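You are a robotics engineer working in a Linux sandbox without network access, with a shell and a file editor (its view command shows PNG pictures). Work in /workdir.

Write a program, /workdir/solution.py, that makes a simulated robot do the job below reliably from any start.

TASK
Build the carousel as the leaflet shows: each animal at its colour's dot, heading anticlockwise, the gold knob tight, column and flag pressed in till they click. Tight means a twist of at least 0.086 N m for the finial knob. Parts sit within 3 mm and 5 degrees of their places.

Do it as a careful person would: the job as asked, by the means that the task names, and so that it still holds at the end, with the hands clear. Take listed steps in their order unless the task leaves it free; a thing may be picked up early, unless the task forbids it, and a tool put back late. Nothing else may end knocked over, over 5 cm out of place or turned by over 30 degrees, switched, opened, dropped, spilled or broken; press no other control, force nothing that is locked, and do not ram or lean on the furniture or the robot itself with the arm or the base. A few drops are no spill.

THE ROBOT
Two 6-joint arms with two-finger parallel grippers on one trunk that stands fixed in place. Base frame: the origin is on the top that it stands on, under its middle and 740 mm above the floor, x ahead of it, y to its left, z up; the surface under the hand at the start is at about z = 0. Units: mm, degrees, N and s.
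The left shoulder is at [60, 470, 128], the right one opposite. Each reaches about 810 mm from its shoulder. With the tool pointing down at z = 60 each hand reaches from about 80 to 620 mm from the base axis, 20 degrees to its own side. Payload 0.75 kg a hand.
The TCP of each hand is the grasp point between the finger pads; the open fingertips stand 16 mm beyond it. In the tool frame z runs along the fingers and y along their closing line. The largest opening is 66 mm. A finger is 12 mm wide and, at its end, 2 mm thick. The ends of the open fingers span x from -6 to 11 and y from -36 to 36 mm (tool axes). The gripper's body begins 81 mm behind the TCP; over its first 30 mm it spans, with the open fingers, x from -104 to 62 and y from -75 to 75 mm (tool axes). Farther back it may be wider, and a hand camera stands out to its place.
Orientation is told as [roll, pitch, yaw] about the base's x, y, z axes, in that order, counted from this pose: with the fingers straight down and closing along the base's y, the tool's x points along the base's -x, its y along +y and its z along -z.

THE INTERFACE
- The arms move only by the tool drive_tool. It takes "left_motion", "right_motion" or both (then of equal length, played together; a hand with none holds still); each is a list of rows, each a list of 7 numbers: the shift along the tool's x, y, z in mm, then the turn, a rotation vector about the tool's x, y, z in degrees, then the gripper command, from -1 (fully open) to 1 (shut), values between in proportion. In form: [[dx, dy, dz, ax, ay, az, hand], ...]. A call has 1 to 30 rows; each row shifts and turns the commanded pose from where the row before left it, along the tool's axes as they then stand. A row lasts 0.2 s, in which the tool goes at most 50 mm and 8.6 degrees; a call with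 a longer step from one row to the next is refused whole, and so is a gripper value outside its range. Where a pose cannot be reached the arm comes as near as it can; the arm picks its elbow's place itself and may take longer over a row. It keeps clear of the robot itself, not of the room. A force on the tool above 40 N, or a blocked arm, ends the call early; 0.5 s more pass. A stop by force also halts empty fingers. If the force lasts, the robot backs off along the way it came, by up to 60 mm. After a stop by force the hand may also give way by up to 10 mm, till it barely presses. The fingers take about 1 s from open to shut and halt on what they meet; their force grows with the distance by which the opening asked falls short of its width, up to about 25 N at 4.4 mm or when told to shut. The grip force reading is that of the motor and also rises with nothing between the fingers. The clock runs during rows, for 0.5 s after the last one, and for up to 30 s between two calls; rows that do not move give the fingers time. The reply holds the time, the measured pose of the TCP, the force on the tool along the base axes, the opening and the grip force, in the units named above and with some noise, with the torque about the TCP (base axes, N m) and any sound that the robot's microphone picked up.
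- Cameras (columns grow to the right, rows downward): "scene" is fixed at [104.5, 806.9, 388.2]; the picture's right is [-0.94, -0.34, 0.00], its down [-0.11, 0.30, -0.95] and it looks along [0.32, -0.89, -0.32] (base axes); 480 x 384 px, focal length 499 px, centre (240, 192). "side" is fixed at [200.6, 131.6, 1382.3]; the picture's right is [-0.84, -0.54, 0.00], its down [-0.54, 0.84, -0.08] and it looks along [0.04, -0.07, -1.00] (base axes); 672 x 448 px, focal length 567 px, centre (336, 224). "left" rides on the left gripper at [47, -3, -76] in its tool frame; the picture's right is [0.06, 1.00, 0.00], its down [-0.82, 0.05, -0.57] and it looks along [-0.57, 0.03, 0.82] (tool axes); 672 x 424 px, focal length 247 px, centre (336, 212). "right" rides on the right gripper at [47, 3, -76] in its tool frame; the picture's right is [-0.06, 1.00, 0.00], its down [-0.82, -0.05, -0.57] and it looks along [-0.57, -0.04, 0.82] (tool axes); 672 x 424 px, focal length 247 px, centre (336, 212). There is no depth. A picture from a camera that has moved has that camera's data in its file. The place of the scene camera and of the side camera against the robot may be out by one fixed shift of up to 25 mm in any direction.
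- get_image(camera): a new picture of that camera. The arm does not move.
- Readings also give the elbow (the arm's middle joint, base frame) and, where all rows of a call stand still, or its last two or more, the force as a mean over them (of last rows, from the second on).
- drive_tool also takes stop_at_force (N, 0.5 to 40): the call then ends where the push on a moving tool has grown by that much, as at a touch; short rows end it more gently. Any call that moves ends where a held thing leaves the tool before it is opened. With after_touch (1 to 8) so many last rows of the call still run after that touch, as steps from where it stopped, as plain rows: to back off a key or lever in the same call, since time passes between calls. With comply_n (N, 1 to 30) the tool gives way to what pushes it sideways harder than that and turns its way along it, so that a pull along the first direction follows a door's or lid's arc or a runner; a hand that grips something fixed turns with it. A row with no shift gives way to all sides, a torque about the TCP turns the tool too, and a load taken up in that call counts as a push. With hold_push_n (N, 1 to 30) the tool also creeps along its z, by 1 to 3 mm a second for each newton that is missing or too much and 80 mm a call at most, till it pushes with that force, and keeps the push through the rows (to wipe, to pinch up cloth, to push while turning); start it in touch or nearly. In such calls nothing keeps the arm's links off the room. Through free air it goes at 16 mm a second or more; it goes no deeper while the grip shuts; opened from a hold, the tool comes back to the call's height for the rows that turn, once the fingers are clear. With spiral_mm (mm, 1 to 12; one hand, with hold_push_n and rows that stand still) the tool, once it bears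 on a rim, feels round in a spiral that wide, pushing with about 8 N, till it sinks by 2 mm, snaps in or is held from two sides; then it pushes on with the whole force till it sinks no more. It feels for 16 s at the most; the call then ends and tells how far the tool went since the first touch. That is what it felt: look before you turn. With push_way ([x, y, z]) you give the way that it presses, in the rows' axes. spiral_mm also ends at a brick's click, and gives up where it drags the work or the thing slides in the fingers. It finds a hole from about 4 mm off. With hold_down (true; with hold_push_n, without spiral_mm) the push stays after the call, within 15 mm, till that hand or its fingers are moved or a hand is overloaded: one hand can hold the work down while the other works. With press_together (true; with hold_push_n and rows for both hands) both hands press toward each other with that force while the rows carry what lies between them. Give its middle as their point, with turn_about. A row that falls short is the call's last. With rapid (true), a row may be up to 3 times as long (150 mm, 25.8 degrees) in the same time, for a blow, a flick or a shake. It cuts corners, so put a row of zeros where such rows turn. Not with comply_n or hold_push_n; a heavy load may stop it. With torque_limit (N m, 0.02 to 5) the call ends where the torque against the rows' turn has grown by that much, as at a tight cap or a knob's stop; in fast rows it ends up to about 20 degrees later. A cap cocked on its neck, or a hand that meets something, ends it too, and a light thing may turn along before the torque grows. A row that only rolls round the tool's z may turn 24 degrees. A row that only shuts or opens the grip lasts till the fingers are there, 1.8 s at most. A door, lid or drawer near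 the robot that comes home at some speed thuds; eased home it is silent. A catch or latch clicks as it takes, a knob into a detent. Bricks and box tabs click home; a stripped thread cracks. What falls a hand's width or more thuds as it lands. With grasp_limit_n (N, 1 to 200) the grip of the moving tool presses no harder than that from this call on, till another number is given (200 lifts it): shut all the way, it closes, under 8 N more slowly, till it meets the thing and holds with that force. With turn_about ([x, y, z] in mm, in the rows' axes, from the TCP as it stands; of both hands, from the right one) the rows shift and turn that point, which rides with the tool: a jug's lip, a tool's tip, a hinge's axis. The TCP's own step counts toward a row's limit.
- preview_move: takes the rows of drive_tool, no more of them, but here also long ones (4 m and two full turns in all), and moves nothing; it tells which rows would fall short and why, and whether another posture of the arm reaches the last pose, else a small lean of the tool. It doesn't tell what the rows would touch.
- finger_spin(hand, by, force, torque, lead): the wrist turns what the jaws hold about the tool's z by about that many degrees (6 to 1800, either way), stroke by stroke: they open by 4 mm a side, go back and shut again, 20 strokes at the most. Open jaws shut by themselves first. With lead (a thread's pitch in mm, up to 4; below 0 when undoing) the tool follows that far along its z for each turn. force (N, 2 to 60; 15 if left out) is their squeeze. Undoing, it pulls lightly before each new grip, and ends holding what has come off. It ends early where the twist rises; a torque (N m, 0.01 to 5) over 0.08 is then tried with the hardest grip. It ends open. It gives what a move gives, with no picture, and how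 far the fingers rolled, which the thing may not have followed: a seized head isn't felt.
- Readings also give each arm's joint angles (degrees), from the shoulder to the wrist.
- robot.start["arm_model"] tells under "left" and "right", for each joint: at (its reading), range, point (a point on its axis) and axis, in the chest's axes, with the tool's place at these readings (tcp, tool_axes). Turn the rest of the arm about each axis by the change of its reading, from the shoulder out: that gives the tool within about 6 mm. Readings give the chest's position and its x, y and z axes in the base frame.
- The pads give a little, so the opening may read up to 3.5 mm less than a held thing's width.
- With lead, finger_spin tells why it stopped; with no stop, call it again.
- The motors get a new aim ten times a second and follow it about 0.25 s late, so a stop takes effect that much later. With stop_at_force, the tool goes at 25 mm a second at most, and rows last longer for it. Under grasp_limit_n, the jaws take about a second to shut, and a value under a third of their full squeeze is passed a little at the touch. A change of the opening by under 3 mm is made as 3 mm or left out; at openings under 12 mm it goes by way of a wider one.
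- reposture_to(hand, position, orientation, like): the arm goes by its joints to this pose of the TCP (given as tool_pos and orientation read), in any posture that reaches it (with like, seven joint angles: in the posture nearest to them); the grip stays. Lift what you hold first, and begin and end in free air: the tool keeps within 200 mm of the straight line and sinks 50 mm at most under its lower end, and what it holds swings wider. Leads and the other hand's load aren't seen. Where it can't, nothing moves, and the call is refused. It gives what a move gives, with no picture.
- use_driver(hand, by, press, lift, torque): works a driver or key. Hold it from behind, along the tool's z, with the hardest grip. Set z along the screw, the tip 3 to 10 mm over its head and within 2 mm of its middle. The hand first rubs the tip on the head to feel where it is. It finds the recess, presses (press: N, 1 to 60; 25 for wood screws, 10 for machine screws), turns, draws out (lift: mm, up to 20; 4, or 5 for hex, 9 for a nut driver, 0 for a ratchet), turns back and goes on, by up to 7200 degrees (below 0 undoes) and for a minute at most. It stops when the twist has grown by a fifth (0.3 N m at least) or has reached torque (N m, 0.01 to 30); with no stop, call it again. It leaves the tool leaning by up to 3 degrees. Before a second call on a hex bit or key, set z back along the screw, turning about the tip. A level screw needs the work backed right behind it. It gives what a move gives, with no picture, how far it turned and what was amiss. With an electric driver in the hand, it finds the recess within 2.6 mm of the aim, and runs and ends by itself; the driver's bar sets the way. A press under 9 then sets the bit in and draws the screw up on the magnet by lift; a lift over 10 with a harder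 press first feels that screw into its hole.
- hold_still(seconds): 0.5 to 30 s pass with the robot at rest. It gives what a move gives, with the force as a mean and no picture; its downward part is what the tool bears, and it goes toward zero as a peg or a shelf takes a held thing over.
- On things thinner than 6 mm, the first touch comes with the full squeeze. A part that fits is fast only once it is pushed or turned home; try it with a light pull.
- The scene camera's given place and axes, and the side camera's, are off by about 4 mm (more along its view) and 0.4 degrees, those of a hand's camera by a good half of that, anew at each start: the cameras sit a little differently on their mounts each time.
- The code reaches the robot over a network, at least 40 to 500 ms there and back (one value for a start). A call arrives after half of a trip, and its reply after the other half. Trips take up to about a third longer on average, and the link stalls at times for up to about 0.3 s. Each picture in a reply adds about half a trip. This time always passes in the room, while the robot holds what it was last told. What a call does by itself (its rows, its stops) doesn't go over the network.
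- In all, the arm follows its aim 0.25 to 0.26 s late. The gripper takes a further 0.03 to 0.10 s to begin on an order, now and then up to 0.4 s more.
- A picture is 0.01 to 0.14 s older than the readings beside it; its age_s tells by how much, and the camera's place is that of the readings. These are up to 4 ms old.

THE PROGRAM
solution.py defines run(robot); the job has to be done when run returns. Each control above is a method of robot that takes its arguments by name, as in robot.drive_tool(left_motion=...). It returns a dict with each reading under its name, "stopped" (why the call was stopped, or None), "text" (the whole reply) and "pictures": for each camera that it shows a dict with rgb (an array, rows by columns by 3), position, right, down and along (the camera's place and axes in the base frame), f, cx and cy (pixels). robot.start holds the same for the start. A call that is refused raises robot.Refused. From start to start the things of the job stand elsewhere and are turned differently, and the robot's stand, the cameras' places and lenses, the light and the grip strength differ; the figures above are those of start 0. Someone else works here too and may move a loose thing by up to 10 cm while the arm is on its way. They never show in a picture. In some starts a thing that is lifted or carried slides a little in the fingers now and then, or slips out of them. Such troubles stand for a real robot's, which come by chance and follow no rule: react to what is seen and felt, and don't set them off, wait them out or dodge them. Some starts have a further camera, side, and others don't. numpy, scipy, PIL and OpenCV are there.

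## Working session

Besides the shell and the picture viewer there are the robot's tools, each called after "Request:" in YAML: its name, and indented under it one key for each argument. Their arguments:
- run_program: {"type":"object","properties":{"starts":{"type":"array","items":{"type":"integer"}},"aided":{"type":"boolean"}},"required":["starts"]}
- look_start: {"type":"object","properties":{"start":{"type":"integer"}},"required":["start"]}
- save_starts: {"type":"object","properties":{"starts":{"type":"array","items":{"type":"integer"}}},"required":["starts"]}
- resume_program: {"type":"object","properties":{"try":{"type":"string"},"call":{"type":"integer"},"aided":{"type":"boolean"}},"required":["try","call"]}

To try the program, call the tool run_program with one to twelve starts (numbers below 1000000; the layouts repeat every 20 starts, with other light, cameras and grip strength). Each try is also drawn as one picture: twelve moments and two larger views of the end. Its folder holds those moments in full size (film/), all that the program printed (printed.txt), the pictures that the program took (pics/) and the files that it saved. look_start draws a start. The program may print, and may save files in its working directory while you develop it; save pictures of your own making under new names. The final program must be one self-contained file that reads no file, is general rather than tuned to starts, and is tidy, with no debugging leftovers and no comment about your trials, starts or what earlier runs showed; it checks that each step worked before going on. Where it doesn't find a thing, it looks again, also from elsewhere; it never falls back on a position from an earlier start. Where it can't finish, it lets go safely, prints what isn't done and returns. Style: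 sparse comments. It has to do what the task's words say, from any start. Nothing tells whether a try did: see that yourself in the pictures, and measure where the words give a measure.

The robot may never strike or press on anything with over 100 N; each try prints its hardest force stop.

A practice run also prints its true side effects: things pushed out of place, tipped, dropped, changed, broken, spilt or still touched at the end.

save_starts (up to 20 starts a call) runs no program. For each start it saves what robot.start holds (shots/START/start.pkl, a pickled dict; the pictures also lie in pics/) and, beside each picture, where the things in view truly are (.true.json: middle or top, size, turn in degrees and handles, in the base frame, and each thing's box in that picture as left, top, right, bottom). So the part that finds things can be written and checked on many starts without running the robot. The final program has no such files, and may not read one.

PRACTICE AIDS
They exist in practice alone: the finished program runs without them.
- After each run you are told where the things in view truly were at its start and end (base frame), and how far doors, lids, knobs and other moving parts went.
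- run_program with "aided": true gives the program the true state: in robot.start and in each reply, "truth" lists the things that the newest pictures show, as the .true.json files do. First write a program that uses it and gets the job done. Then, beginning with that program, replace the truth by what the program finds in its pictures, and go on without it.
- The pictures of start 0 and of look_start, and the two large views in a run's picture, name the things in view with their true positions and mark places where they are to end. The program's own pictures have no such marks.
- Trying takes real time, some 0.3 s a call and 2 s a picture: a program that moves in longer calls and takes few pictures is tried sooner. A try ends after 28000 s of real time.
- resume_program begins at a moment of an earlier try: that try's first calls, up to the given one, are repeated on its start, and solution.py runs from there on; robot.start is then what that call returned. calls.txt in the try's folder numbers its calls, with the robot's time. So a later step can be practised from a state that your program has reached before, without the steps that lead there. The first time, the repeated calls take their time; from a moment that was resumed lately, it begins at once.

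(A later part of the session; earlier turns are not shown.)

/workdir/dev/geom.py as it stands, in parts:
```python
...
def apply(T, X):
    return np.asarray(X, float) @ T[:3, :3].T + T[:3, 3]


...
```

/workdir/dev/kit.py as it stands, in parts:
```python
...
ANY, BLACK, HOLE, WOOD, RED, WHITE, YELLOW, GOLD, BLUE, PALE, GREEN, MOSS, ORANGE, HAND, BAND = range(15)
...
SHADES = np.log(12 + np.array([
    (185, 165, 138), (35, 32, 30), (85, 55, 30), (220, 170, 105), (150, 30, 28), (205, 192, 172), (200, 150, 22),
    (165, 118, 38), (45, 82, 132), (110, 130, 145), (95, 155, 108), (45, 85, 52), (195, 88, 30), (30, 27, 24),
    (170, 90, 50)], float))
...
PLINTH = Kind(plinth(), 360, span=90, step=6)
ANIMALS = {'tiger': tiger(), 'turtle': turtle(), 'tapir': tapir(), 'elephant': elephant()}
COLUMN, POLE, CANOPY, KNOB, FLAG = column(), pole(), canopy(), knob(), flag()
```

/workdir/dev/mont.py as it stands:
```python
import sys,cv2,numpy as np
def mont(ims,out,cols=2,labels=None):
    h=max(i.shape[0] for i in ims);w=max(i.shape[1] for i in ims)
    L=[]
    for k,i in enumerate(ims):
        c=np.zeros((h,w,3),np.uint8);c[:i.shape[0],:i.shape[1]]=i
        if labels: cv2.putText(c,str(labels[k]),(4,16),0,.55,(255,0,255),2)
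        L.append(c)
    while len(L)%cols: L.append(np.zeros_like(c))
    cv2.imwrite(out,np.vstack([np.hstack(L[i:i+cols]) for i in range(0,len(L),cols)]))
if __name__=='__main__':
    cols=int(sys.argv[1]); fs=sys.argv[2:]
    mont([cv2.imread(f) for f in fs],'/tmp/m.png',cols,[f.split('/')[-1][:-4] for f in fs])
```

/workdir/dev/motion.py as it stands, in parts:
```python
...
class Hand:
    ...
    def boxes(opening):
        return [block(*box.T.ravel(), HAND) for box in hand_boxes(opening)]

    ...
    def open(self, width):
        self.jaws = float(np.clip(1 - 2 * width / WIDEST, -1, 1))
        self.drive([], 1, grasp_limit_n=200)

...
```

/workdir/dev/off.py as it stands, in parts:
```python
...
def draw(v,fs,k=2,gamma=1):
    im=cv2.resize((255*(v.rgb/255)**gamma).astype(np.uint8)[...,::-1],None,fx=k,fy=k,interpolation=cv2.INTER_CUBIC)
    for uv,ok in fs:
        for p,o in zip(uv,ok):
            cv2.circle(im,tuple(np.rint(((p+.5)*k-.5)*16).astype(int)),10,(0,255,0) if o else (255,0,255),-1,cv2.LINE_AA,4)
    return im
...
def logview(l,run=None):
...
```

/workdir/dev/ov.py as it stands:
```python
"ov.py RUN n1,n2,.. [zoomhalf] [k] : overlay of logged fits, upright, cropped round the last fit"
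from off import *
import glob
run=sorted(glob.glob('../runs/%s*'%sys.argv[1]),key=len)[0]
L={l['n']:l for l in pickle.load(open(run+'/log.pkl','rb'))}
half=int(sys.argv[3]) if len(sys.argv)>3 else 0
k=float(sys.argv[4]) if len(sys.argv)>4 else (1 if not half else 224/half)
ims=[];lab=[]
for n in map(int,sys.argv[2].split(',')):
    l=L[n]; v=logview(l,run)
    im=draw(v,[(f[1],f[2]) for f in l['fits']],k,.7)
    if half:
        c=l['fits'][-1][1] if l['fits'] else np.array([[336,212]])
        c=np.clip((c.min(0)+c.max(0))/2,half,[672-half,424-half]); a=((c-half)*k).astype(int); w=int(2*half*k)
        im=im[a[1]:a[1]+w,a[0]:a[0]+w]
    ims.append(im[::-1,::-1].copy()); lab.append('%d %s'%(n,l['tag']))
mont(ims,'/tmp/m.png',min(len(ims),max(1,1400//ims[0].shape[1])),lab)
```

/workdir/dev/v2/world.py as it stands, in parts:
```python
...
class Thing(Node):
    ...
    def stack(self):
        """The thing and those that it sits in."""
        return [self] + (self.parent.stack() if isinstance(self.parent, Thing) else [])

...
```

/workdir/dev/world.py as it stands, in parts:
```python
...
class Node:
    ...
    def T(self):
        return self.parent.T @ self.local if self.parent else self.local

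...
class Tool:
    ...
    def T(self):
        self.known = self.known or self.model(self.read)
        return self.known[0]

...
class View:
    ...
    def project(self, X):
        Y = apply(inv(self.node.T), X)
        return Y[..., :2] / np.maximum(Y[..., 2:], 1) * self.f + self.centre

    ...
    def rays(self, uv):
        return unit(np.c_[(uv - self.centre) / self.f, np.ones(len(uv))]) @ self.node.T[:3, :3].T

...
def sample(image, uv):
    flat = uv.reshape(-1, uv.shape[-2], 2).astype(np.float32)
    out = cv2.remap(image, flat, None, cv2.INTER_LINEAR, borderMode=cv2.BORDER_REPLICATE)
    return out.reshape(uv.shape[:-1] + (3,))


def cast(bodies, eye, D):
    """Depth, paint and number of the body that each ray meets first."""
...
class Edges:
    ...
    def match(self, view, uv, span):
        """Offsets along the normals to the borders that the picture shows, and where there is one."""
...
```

View /tmp/m.png

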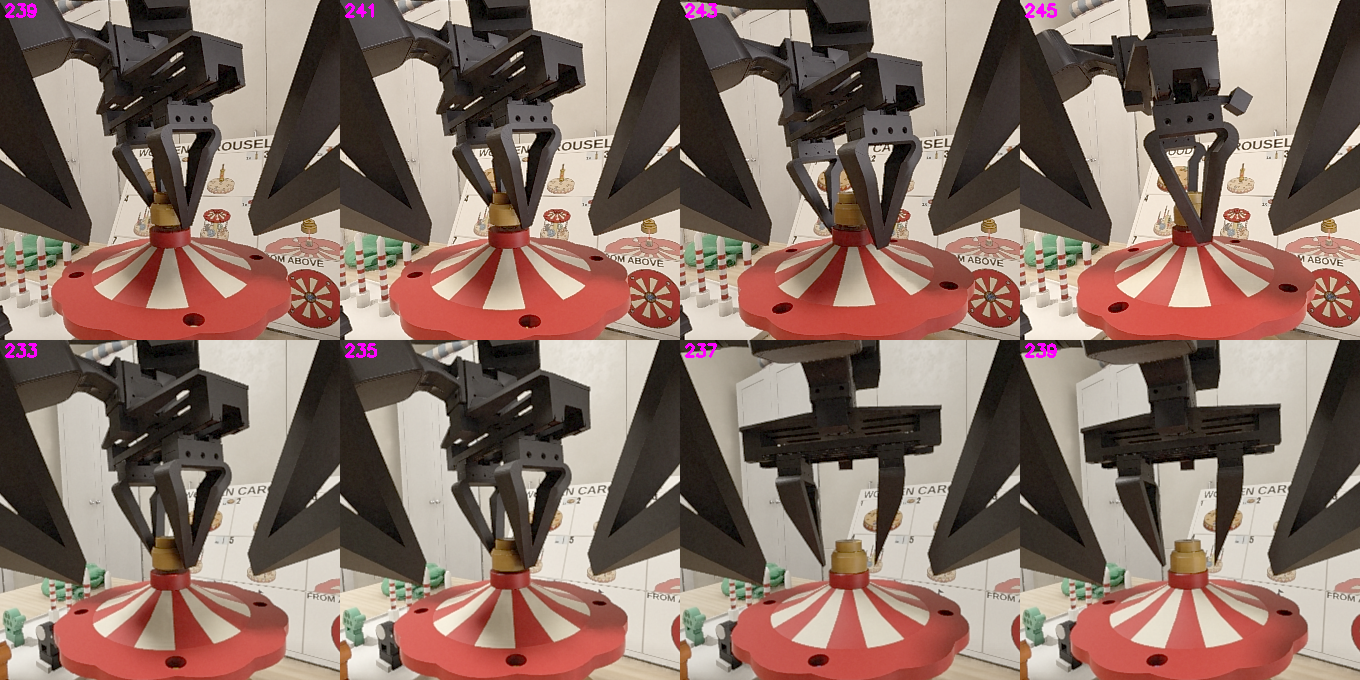

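```bash
cd /workdir/runs; cat > /workdir/dev/ins.py <<'E'
"ins.py RUN.. : one line per insertion attempt"
import sys,re
for run in sys.argv[1:]:
    L=open('/workdir/runs/%s/out.txt'%run).read().splitlines()
    for i,l in enumerate(L):
        if l.startswith('== checkpoint') and 'hover' in l:
            mis=[x for x in L[max(0,i-3):i] if 'misfit' in x][-1][10:]
            j=i+1; S=[]
            while j<len(L) and not L[j].startswith(('==','   BLOCKED','TROUBLE')):
                m=re.match(r'   \. *(\S+) r *(\S+) t *(\S+) F (\S+)',L[j])
                if m: S.append(m.groups())
                j+=1
            res='BLOCKED' if j<len(L) and 'BLOCKED' in L[j] else 'in'
            if res=='in' and len(sys.argv)>2 and 0: continue
            k=[s for s in S if -3.5<float(s[0])<3]
            print(run,l.split()[2],l.split()[4],res,mis,' | '.join('%s %s,%s F%.0f'%(a,b,c,float(d)) for a,b,c,d in (k if res=='in' else S[-6:])[:7]))
E
python3 /workdir/dev/ins.py 015_start0 015_start1 015_start2 015_start3 | cut -c4-240
```

```text
_start0 65 column in [-0.35  0.05 25.13] [-0.24  0.04 -0.87] 1.2 0.7,0.9 F2 | 1.3 0.8,1.0 F1 | 1.4 0.9,0.9 F-1 | 1.7 0.6,0.9 F0 | 2.0 0.7,0.6 F-1 | 2.2 0.6,0.4 F-1 | 2.5 0.2,0.1 F1
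_start0 128 canopy in [ 0.02 -0.48 57.87] [-0.1  -0.08  0.05] 1.0 0.3,-0.5 F1 | -0.7 0.3,-0.7 F1 | -0.9 -0.1,-0.8 F2 | -1.0 -0.2,-0.7 F1 | -1.8 -0.6,-0.5 F2
_start0 225 knob in [-0.01 -0.25 15.4 ] [-0.42 -0.19  0.  ] 2.9 -1.2,-0.1 F3 | 2.5 -1.1,-0.2 F3 | 0.3 -0.2,-0.2 F3 | -2.8 0.2,-0.2 F3 | -2.8 0.2,-0.2 F3 | -3.0 -0.9,-0.3 F3
_start0 271 flag BLOCKED [ 1.2  -0.33  8.87] [-0.78 -0.24  0.  ] 1.3 -0.1,0.4 F2 | -1.7 0.4,0.1 F3 | -1.6 0.7,0.0 F3 | -1.4 0.4,-0.0 F2 | -0.9 -0.3,0.1 F2 | -1.4 -0.7,0.1 F3
_start0 285 flag in [-0.85 -0.35 15.13] [ 0.32 -0.18 -0.  ] 2.7 0.0,0.8 F2 | 2.3 0.1,0.8 F3 | 0.1 0.1,0.7 F3 | -0.1 0.2,0.6 F3 | -2.0 0.6,0.3 F2 | -2.4 0.3,0.3 F3 | -2.7 -0.1,0.2 F3
_start1 63 column in [-2.29 -0.82 22.53] [-0.32  0.32 -0.47] 1.1 1.2,0.7 F2 | 1.2 1.2,0.7 F1 | 1.4 1.1,0.7 F-2 | 2.2 0.7,0.6 F-4 | 2.9 -2.0,0.4 F2 | 2.8 -2.0,0.3 F2
_start1 115 pole in [-2.31 -0.64 28.04] [-0.05  0.09 -0.  ] 2.3 0.5,0.4 F2 | 2.1 0.5,-0.1 F2 | 1.6 -0.3,-0.2 F2 | 1.2 -0.6,-0.1 F2 | -0.2 -0.6,-0.1 F6 | -0.4 -0.5,-0.3 F5
_start1 161 pole in [ 1.12  1.07 25.95] [0.18 0.01 0.  ] 2.6 0.0,1.1 F2 | 2.5 0.1,1.2 F2 | 2.3 -0.1,0.2 F1 | 1.4 0.2,-0.1 F1 | 1.1 0.4,-0.1 F1 | 0.1 0.0,-0.1 F3 | -1.0 0.3,0.0 F2
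_start1 224 pole in [-0.72 -0.05 25.56] [ 0.14 -0.15  0.  ] 1.6 0.4,-0.4 F3 | 1.2 0.0,-0.3 F3 | 0.0 -0.2,-0.4 F2 | -1.8 -0.3,-0.3 F3
_start1 272 pole BLOCKED [-0.04  0.87 26.23] [0.03 0.21 0.  ] 2.0 1.4,-0.1 F0 | 1.8 0.6,0.4 F1 | 0.6 0.4,0.5 F1 | -0.3 -0.5,0.3 F2 | -0.2 -1.9,0.2 F4 | -0.2 -2.7,0.1 F6
_start1 290 pole in [ 0.29  0.14 26.82] [ 0.16 -0.13  0.  ] 2.9 0.1,-0.2 F1 | 1.6 0.4,-0.4 F2 | 1.5 0.5,-0.4 F1 | 1.6 -0.1,-0.4 F1 | 2.0 -1.1,-0.2 F2 | 1.0 -0.8,0.6 F2 | 0.8 -0.7,0.6 F2
_start1 359 canopy in [ 1.54  0.76 52.04] [-0.56 -0.27 -0.11] 0.4 -1.4,1.0 F2 | -0.2 -1.2,0.3 F3 | -1.1 -1.0,0.2 F3 | -1.1 -1.0,0.2 F4 | -1.5 -0.2,-0.0 F3
_start2 56 tiger BLOCKED [ 0.2   1.27 19.62] [ 0.61  0.79 -0.16] -0.4 -0.4,-0.1 F0 | -1.0 -0.6,0.8 F2 | -1.2 -0.5,1.0 F4 | -1.2 -0.5,0.9 F4 | -1.3 -0.5,0.9 F1 | -1.3 -0.6,0.9 F3
_start2 77 tiger in [ 0.01 -0.13 27.57] [ 0.05 -0.17 -0.08] 2.2 -0.3,-0.8 F2 | 1.5 -0.3,-0.8 F2 | 0.6 -0.4,0.6 F2 | -1.4 0.3,0.9 F1 | -1.7 0.3,1.0 F1 | -1.8 -0.1,0.7 F2 | -1.9 -0.1,0.4 F2
_start2 138 elephant in [ 0.96  0.85 25.38] [ 0.04 -0.2   0.02] 2.6 -0.5,0.7 F1 | 2.5 -0.3,0.4 F0 | -0.2 0.6,0.3 F1 | -0.8 -0.0,0.3 F1 | -0.9 0.1,0.2 F1 | -2.0 -0.1,0.1 F1 | -2.2 -0.1,0.1 F2
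_start2 195 turtle BLOCKED [ 1.07 -0.97 26.38] [-0.23  0.3   0.15] 4.5 -0.6,-0.6 F2 | 4.0 -0.5,-0.5 F1 | 2.2 -0.2,-0.8 F2 | 1.3 0.4,-0.7 F2 | -0.4 0.1,-0.2 F4 | -0.4 -0.0,-0.2 F8
_start2 214 turtle in [-0.74  0.14 26.39] [-0.12  0.41  0.12] 2.1 -1.6,0.4 F2 | 1.2 -1.1,0.2 F2 | 0.2 -0.6,0.3 F2 | -1.0 0.6,-0.1 F1 | -1.2 0.5,-0.2 F1 | -1.6 -0.2,0.0 F2 | -2.9 -0.4,-0.1 F2
_start2 319 tapir in [ 1.75  1.6  24.11] [-1.11  0.3  -0.31] 2.9 -0.8,0.7 F2 | 2.6 -0.7,0.8 F1 | 1.7 -0.5,0.8 F1 | 1.6 -0.3,0.6 F0 | 1.7 -0.4,0.0 F1 | 1.4 -0.3,-0.2 F3 | -0.5 -0.1,-0.4 F2
_start2 357 tapir in [ 0.57 -0.57 27.38] [ 0.18 -0.11 -0.18] 2.3 -0.4,0.1 F2 | 1.9 -0.2,0.1 F0 | 0.2 -0.4,0.1 F2 | -0.9 -0.6,-0.0 F2 | -1.7 0.0,0.0 F1 | -2.8 -0.0,0.2 F2
_start2 400 tapir BLOCKED [ 2.19  4.67 29.54] [ 1.76 -1.21  0.06] 3.4 2.0,-0.5 F4 | 3.5 1.7,-0.7 F6 | 3.5 0.6,-0.1 F6 | 3.5 0.3,-0.1 F8 | 3.5 0.1,-0.1 F7 | 3.7 -0.4,-0.2 F9
_start3 62 column BLOCKED [ 0.03 -1.7  22.13] [-0.55  0.36 -0.21] 2.2 -0.3,-0.3 F2 | 0.0 0.6,-0.4 F3 | -1.0 0.7,-0.4 F2 | -1.1 0.0,-0.5 F2 | -1.1 -0.3,-0.3 F4 | -1.0 -0.9,-0.1 F6
_start3 78 column in [-0.76 -0.43 26.14] [-0.09  0.24 -0.22] 0.9 0.8,-0.2 F3 | 1.1 0.5,-0.2 F2 | 0.9 -0.0,-0.1 F2 | 0.5 -0.2,-0.1 F3 | 0.6 -0.5,0.1 F1 | -0.7 -0.9,-0.1 F4 | -1.1 -0.7,0.0 F5
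_start3 147 canopy in [-0.37  0.67 50.29] [-0.79  0.39 -0.04] -1.3 -0.4,-0.7 F3 | -1.3 -1.0,-0.8 F3 | -1.4 -1.0,-0.6 F5
_start3 227 knob in [ 0.12 -1.53 15.86] [-0.01 -0.   -0.  ] 2.6 -0.7,0.0 F3 | 1.3 0.1,-0.1 F3 | 0.8 -0.1,-0.0 F3 | -1.5 -0.0,-0.2 F3 | -2.4 0.2,-0.1 F2 | -2.4 0.2,-0.1 F2
```

```bash
cd /workdir/dev; export OMP_NUM_THREADS=1 OPENBLAS_NUM_THREADS=1; sed -n '/plan tapir left fetch/,/TROUBLE/p' ../runs/015_start2/out.txt | grep -v "plinth True" | cut -c1-130; python3 ov.py 015_start2 255,257,260,261,263,266,269,270 80 2.1
```

```text
plan tapir left fetch True [317.41  49.46  21.49] lean 0 t=391
     see #247 l tapir True 74 0.53 [ 0.16  3.85 -0.15] [-0.04 -0.01  0.39] chi -1
     see #249 l tapir True 72 0.68 [-0.47 -3.16 -0.65] [-0.48  0.37 -0.81] chi -1
   miss [ 0.51 -0.51 -0.73]
   opening 13.2
     see #255 l tapir True 41 0.54 [ 0.32 -1.25  1.74] [ 1.19 -0.56  0.14] chi -1
plan tapir left held True [317.4   49.47  21.5 ] lean 1 t=417
     see #257 l tapir True 70 0.57 [ 2.66  3.82 -0.12] [ 5.14 -3.5   0.04] chi -1
   vantage 1 (45, 18, 205, 14, array([11., 35.]))
     see #260 r tapir False 46 0.22 [0. 0. 0.] [0. 0. 0.] chi -1
     see #261 l tapir True 108 0.6 [-0.09  4.03  0.48] [ 4.39 -0.03 -1.03] chi -1
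   misfit [ 2.5   4.15 29.55] [ 4.59  0.09 -1.27]
     see #263 r tapir False 50 0.24 [0. 0. 0.] [0. 0. 0.] chi -1
     see #264 l tapir True 87 0.68 [-0.33  2.56 -0.71] [ 4.96 -0.34  0.4 ] chi -1
   misfit [ 1.61  3.72 25.17] [ 4.8  -0.5   0.27]
     see #266 r tapir True 42 0.4 [-2.04 -4.05  3.71] [-9.94  5.2  -1.02] chi -1
     see #267 l tapir True 78 0.54 [ 0.71  3.45 -1.65] [ 4.52 -2.3   0.73] chi -1
   misfit [-0.26  0.18 38.92] [-5.47  3.04 -0.25]
     see #269 r tapir False 51 0.35 [0. 0. 0.] [0. 0. 0.] chi -1
     see #270 l tapir True 92 0.63 [0.75 4.23 1.46] [ 2.89 -0.58  0.38] chi -1
   misfit [ 2.41  4.99 31.81] [ 2.82 -0.84  0.55]
     see #272 r tapir True 48 0.23 [-3.17 -5.54  0.02] [-6.81  3.8  -1.67] chi -1
     see #273 l tapir True 153 0.73 [2.44 5.8  0.58] [ -11.96  -21.2  -176.67] chi 134
   misfit [ 0.59  1.49 38.63] [  6.03  10.58 179.55]
TROUBLE the tapir is not held as it seemed
```

View /tmp/m.png

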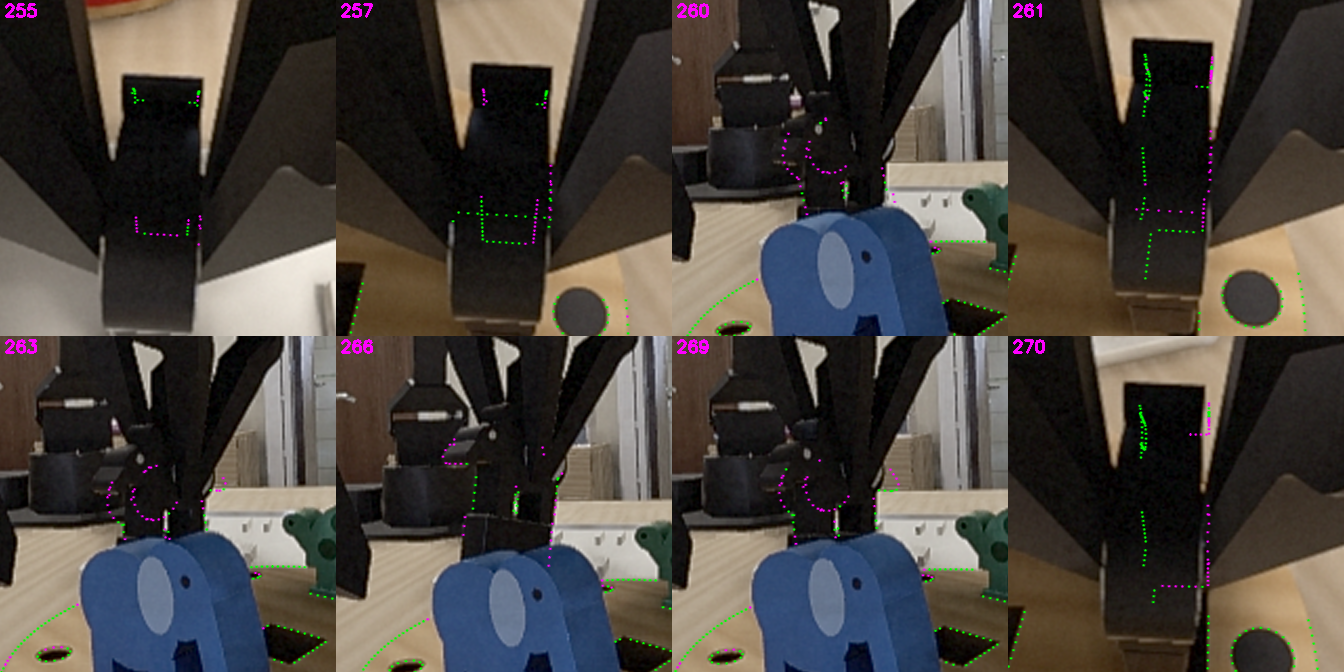

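```bash
cd /workdir/dev; export OMP_NUM_THREADS=1 OPENBLAS_NUM_THREADS=1; sed -n '1,/checkpoint.*survey/p' ../runs/015_start2/out.txt | grep "tapir" | cut -c1-230; for r in 0 1 3; do sed -n '1,/checkpoint.*survey/p' ../runs/015_start$r/out.txt | grep "tapir" | cut -c1-230; done; python3 - <<'E'
from off import *
ims=[];lab=[]
for run in('../runs/015_start2',):
    L=pickle.load(open(run+'/log.pkl','rb'))
    for l in L:
        fs=[f for f in l['fits'] if f[0]=='tapir']
        if fs and l['n']<250:
            v=logview(l,run); k=3; im=draw(v,[(f[1],f[2]) for f in fs],k,.7); c=fs[0][1].mean(0); a=((np.clip(c,56,[616,368])-56)*k).astype(int)
            ims.append(im[a[1]:a[1]+336,a[0]:a[0]+336][::-1,::-1].copy()); lab.append(str(l['n']))
mont(ims,'/tmp/m.png',4,lab)
E
```

```text
     spot #15 tapir True [309.88 252.09  35.4 ] yaw -90 tilt 0 [(72, 0.94), (97, 0.37), (71, 0.96), (72, 0.93), (70, 0.3), (52, 0.29), (52, 0.27)] 6.8s
     see #17 l tapir True 73 0.33 [ 0.47  0.13 -0.62] [ 0.06  0.02 -0.09] chi -1
     spot #15 tapir True [320.08 252.95  34.86] yaw -91 tilt 0 [(72, 0.99), (81, 0.46), (75, 0.97), (84, 0.36), (72, 0.97), (48, 0.15), (54, 0.33)] 6.6s
     see #17 l tapir True 73 0.3 [ 0.5   0.02 -0.46] [ 0.04  0.01 -0.01] chi -1
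     see #19 l tapir True 6 0.0 [-0.03 -0.29 -0.11] [-0.05 -0.01 -0.3 ] chi -1
     spot #15 tapir True [311.92 253.29  35.25] yaw -89 tilt 0 [(72, 0.97), (69, 0.51), (82, 0.32), (52, 0.29), (73, 0.96), (72, 0.99), (52, 0.23)] 6.3s
     see #17 l tapir True 72 0.31 [-0.03 -0.02 -0.29] [ 0.07  0.02 -0.28] chi -1
     spot #15 tapir True [307.06 255.62  34.93] yaw -89 tilt 0 [(74, 0.95), (70, 0.26), (72, 0.97), (74, 0.61), (87, 0.43), (73, 0.95), (56, 0.23)] 6.0s
     see #17 l tapir True 75 0.27 [-0.01 -0.07  0.  ] [ 0.04  0.02 -0.5 ] chi -1
     see #19 l tapir True 30 1.0 [-0.27  0.14  0.17] [0.13 0.17 0.56] chi -1
```

View /tmp/m.png

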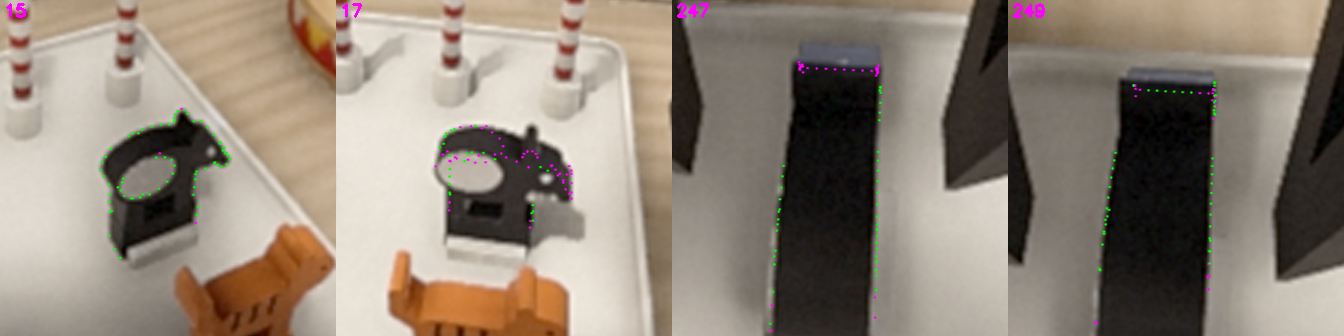

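```bash
cd /workdir/dev; export OMP_NUM_THREADS=1 OPENBLAS_NUM_THREADS=1; cat > rend.py <<'E'
"rend.py RUN name n1,n2 [half] : picture beside the believed model"
from off import *
import glob
run=sorted(glob.glob('../runs/%s*'%sys.argv[1]),key=len)[0]; L={l['n']:l for l in pickle.load(open(run+'/log.pkl','rb'))}
K=dict(ANIMALS,plinth=PLINTH,column=COLUMN,canopy=CANOPY,knob=KNOB,flag=FLAG); half=int(sys.argv[4]) if len(sys.argv)>4 else 80
A=[];B=[];lab=[]
for n in map(int,sys.argv[3].split(',')):
    l=L[n]; v=logview(l,run); T=l['things'][sys.argv[2]]; kd=K.get(sys.argv[2],POLE)
    c=np.clip(v.project(apply(T,kd.middle)),half,[672-half,424-half]); g=np.stack(np.meshgrid(*[np.linspace(a-half,a+half,260) for a in c]),-1)
    bodies=[(K.get(k,POLE).pieces,T) for k,T in l['things'].items()]+[(Hand.boxes(round(o)),T) for T,o in l['tools'].values()]
    p=cast(bodies,v.node.T[:3,3],v.rays(g.reshape(-1,2)))[1].reshape(260,260); sh=np.exp(SHADES)-12; sh[HAND]=(90,90,140)
    A.append((255*(sample(v.rgb,g)/255)**.6).astype(np.uint8)[::-1,::-1,::-1].copy()); B.append(sh[p].astype(np.uint8)[::-1,::-1,::-1].copy()); lab.append(str(n))
mont(A+B,'/tmp/m.png',len(A),lab*2)
E
python3 rend.py 015_start2 tapir 247,249,255,257,260 95
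```

```text
(no output)
```

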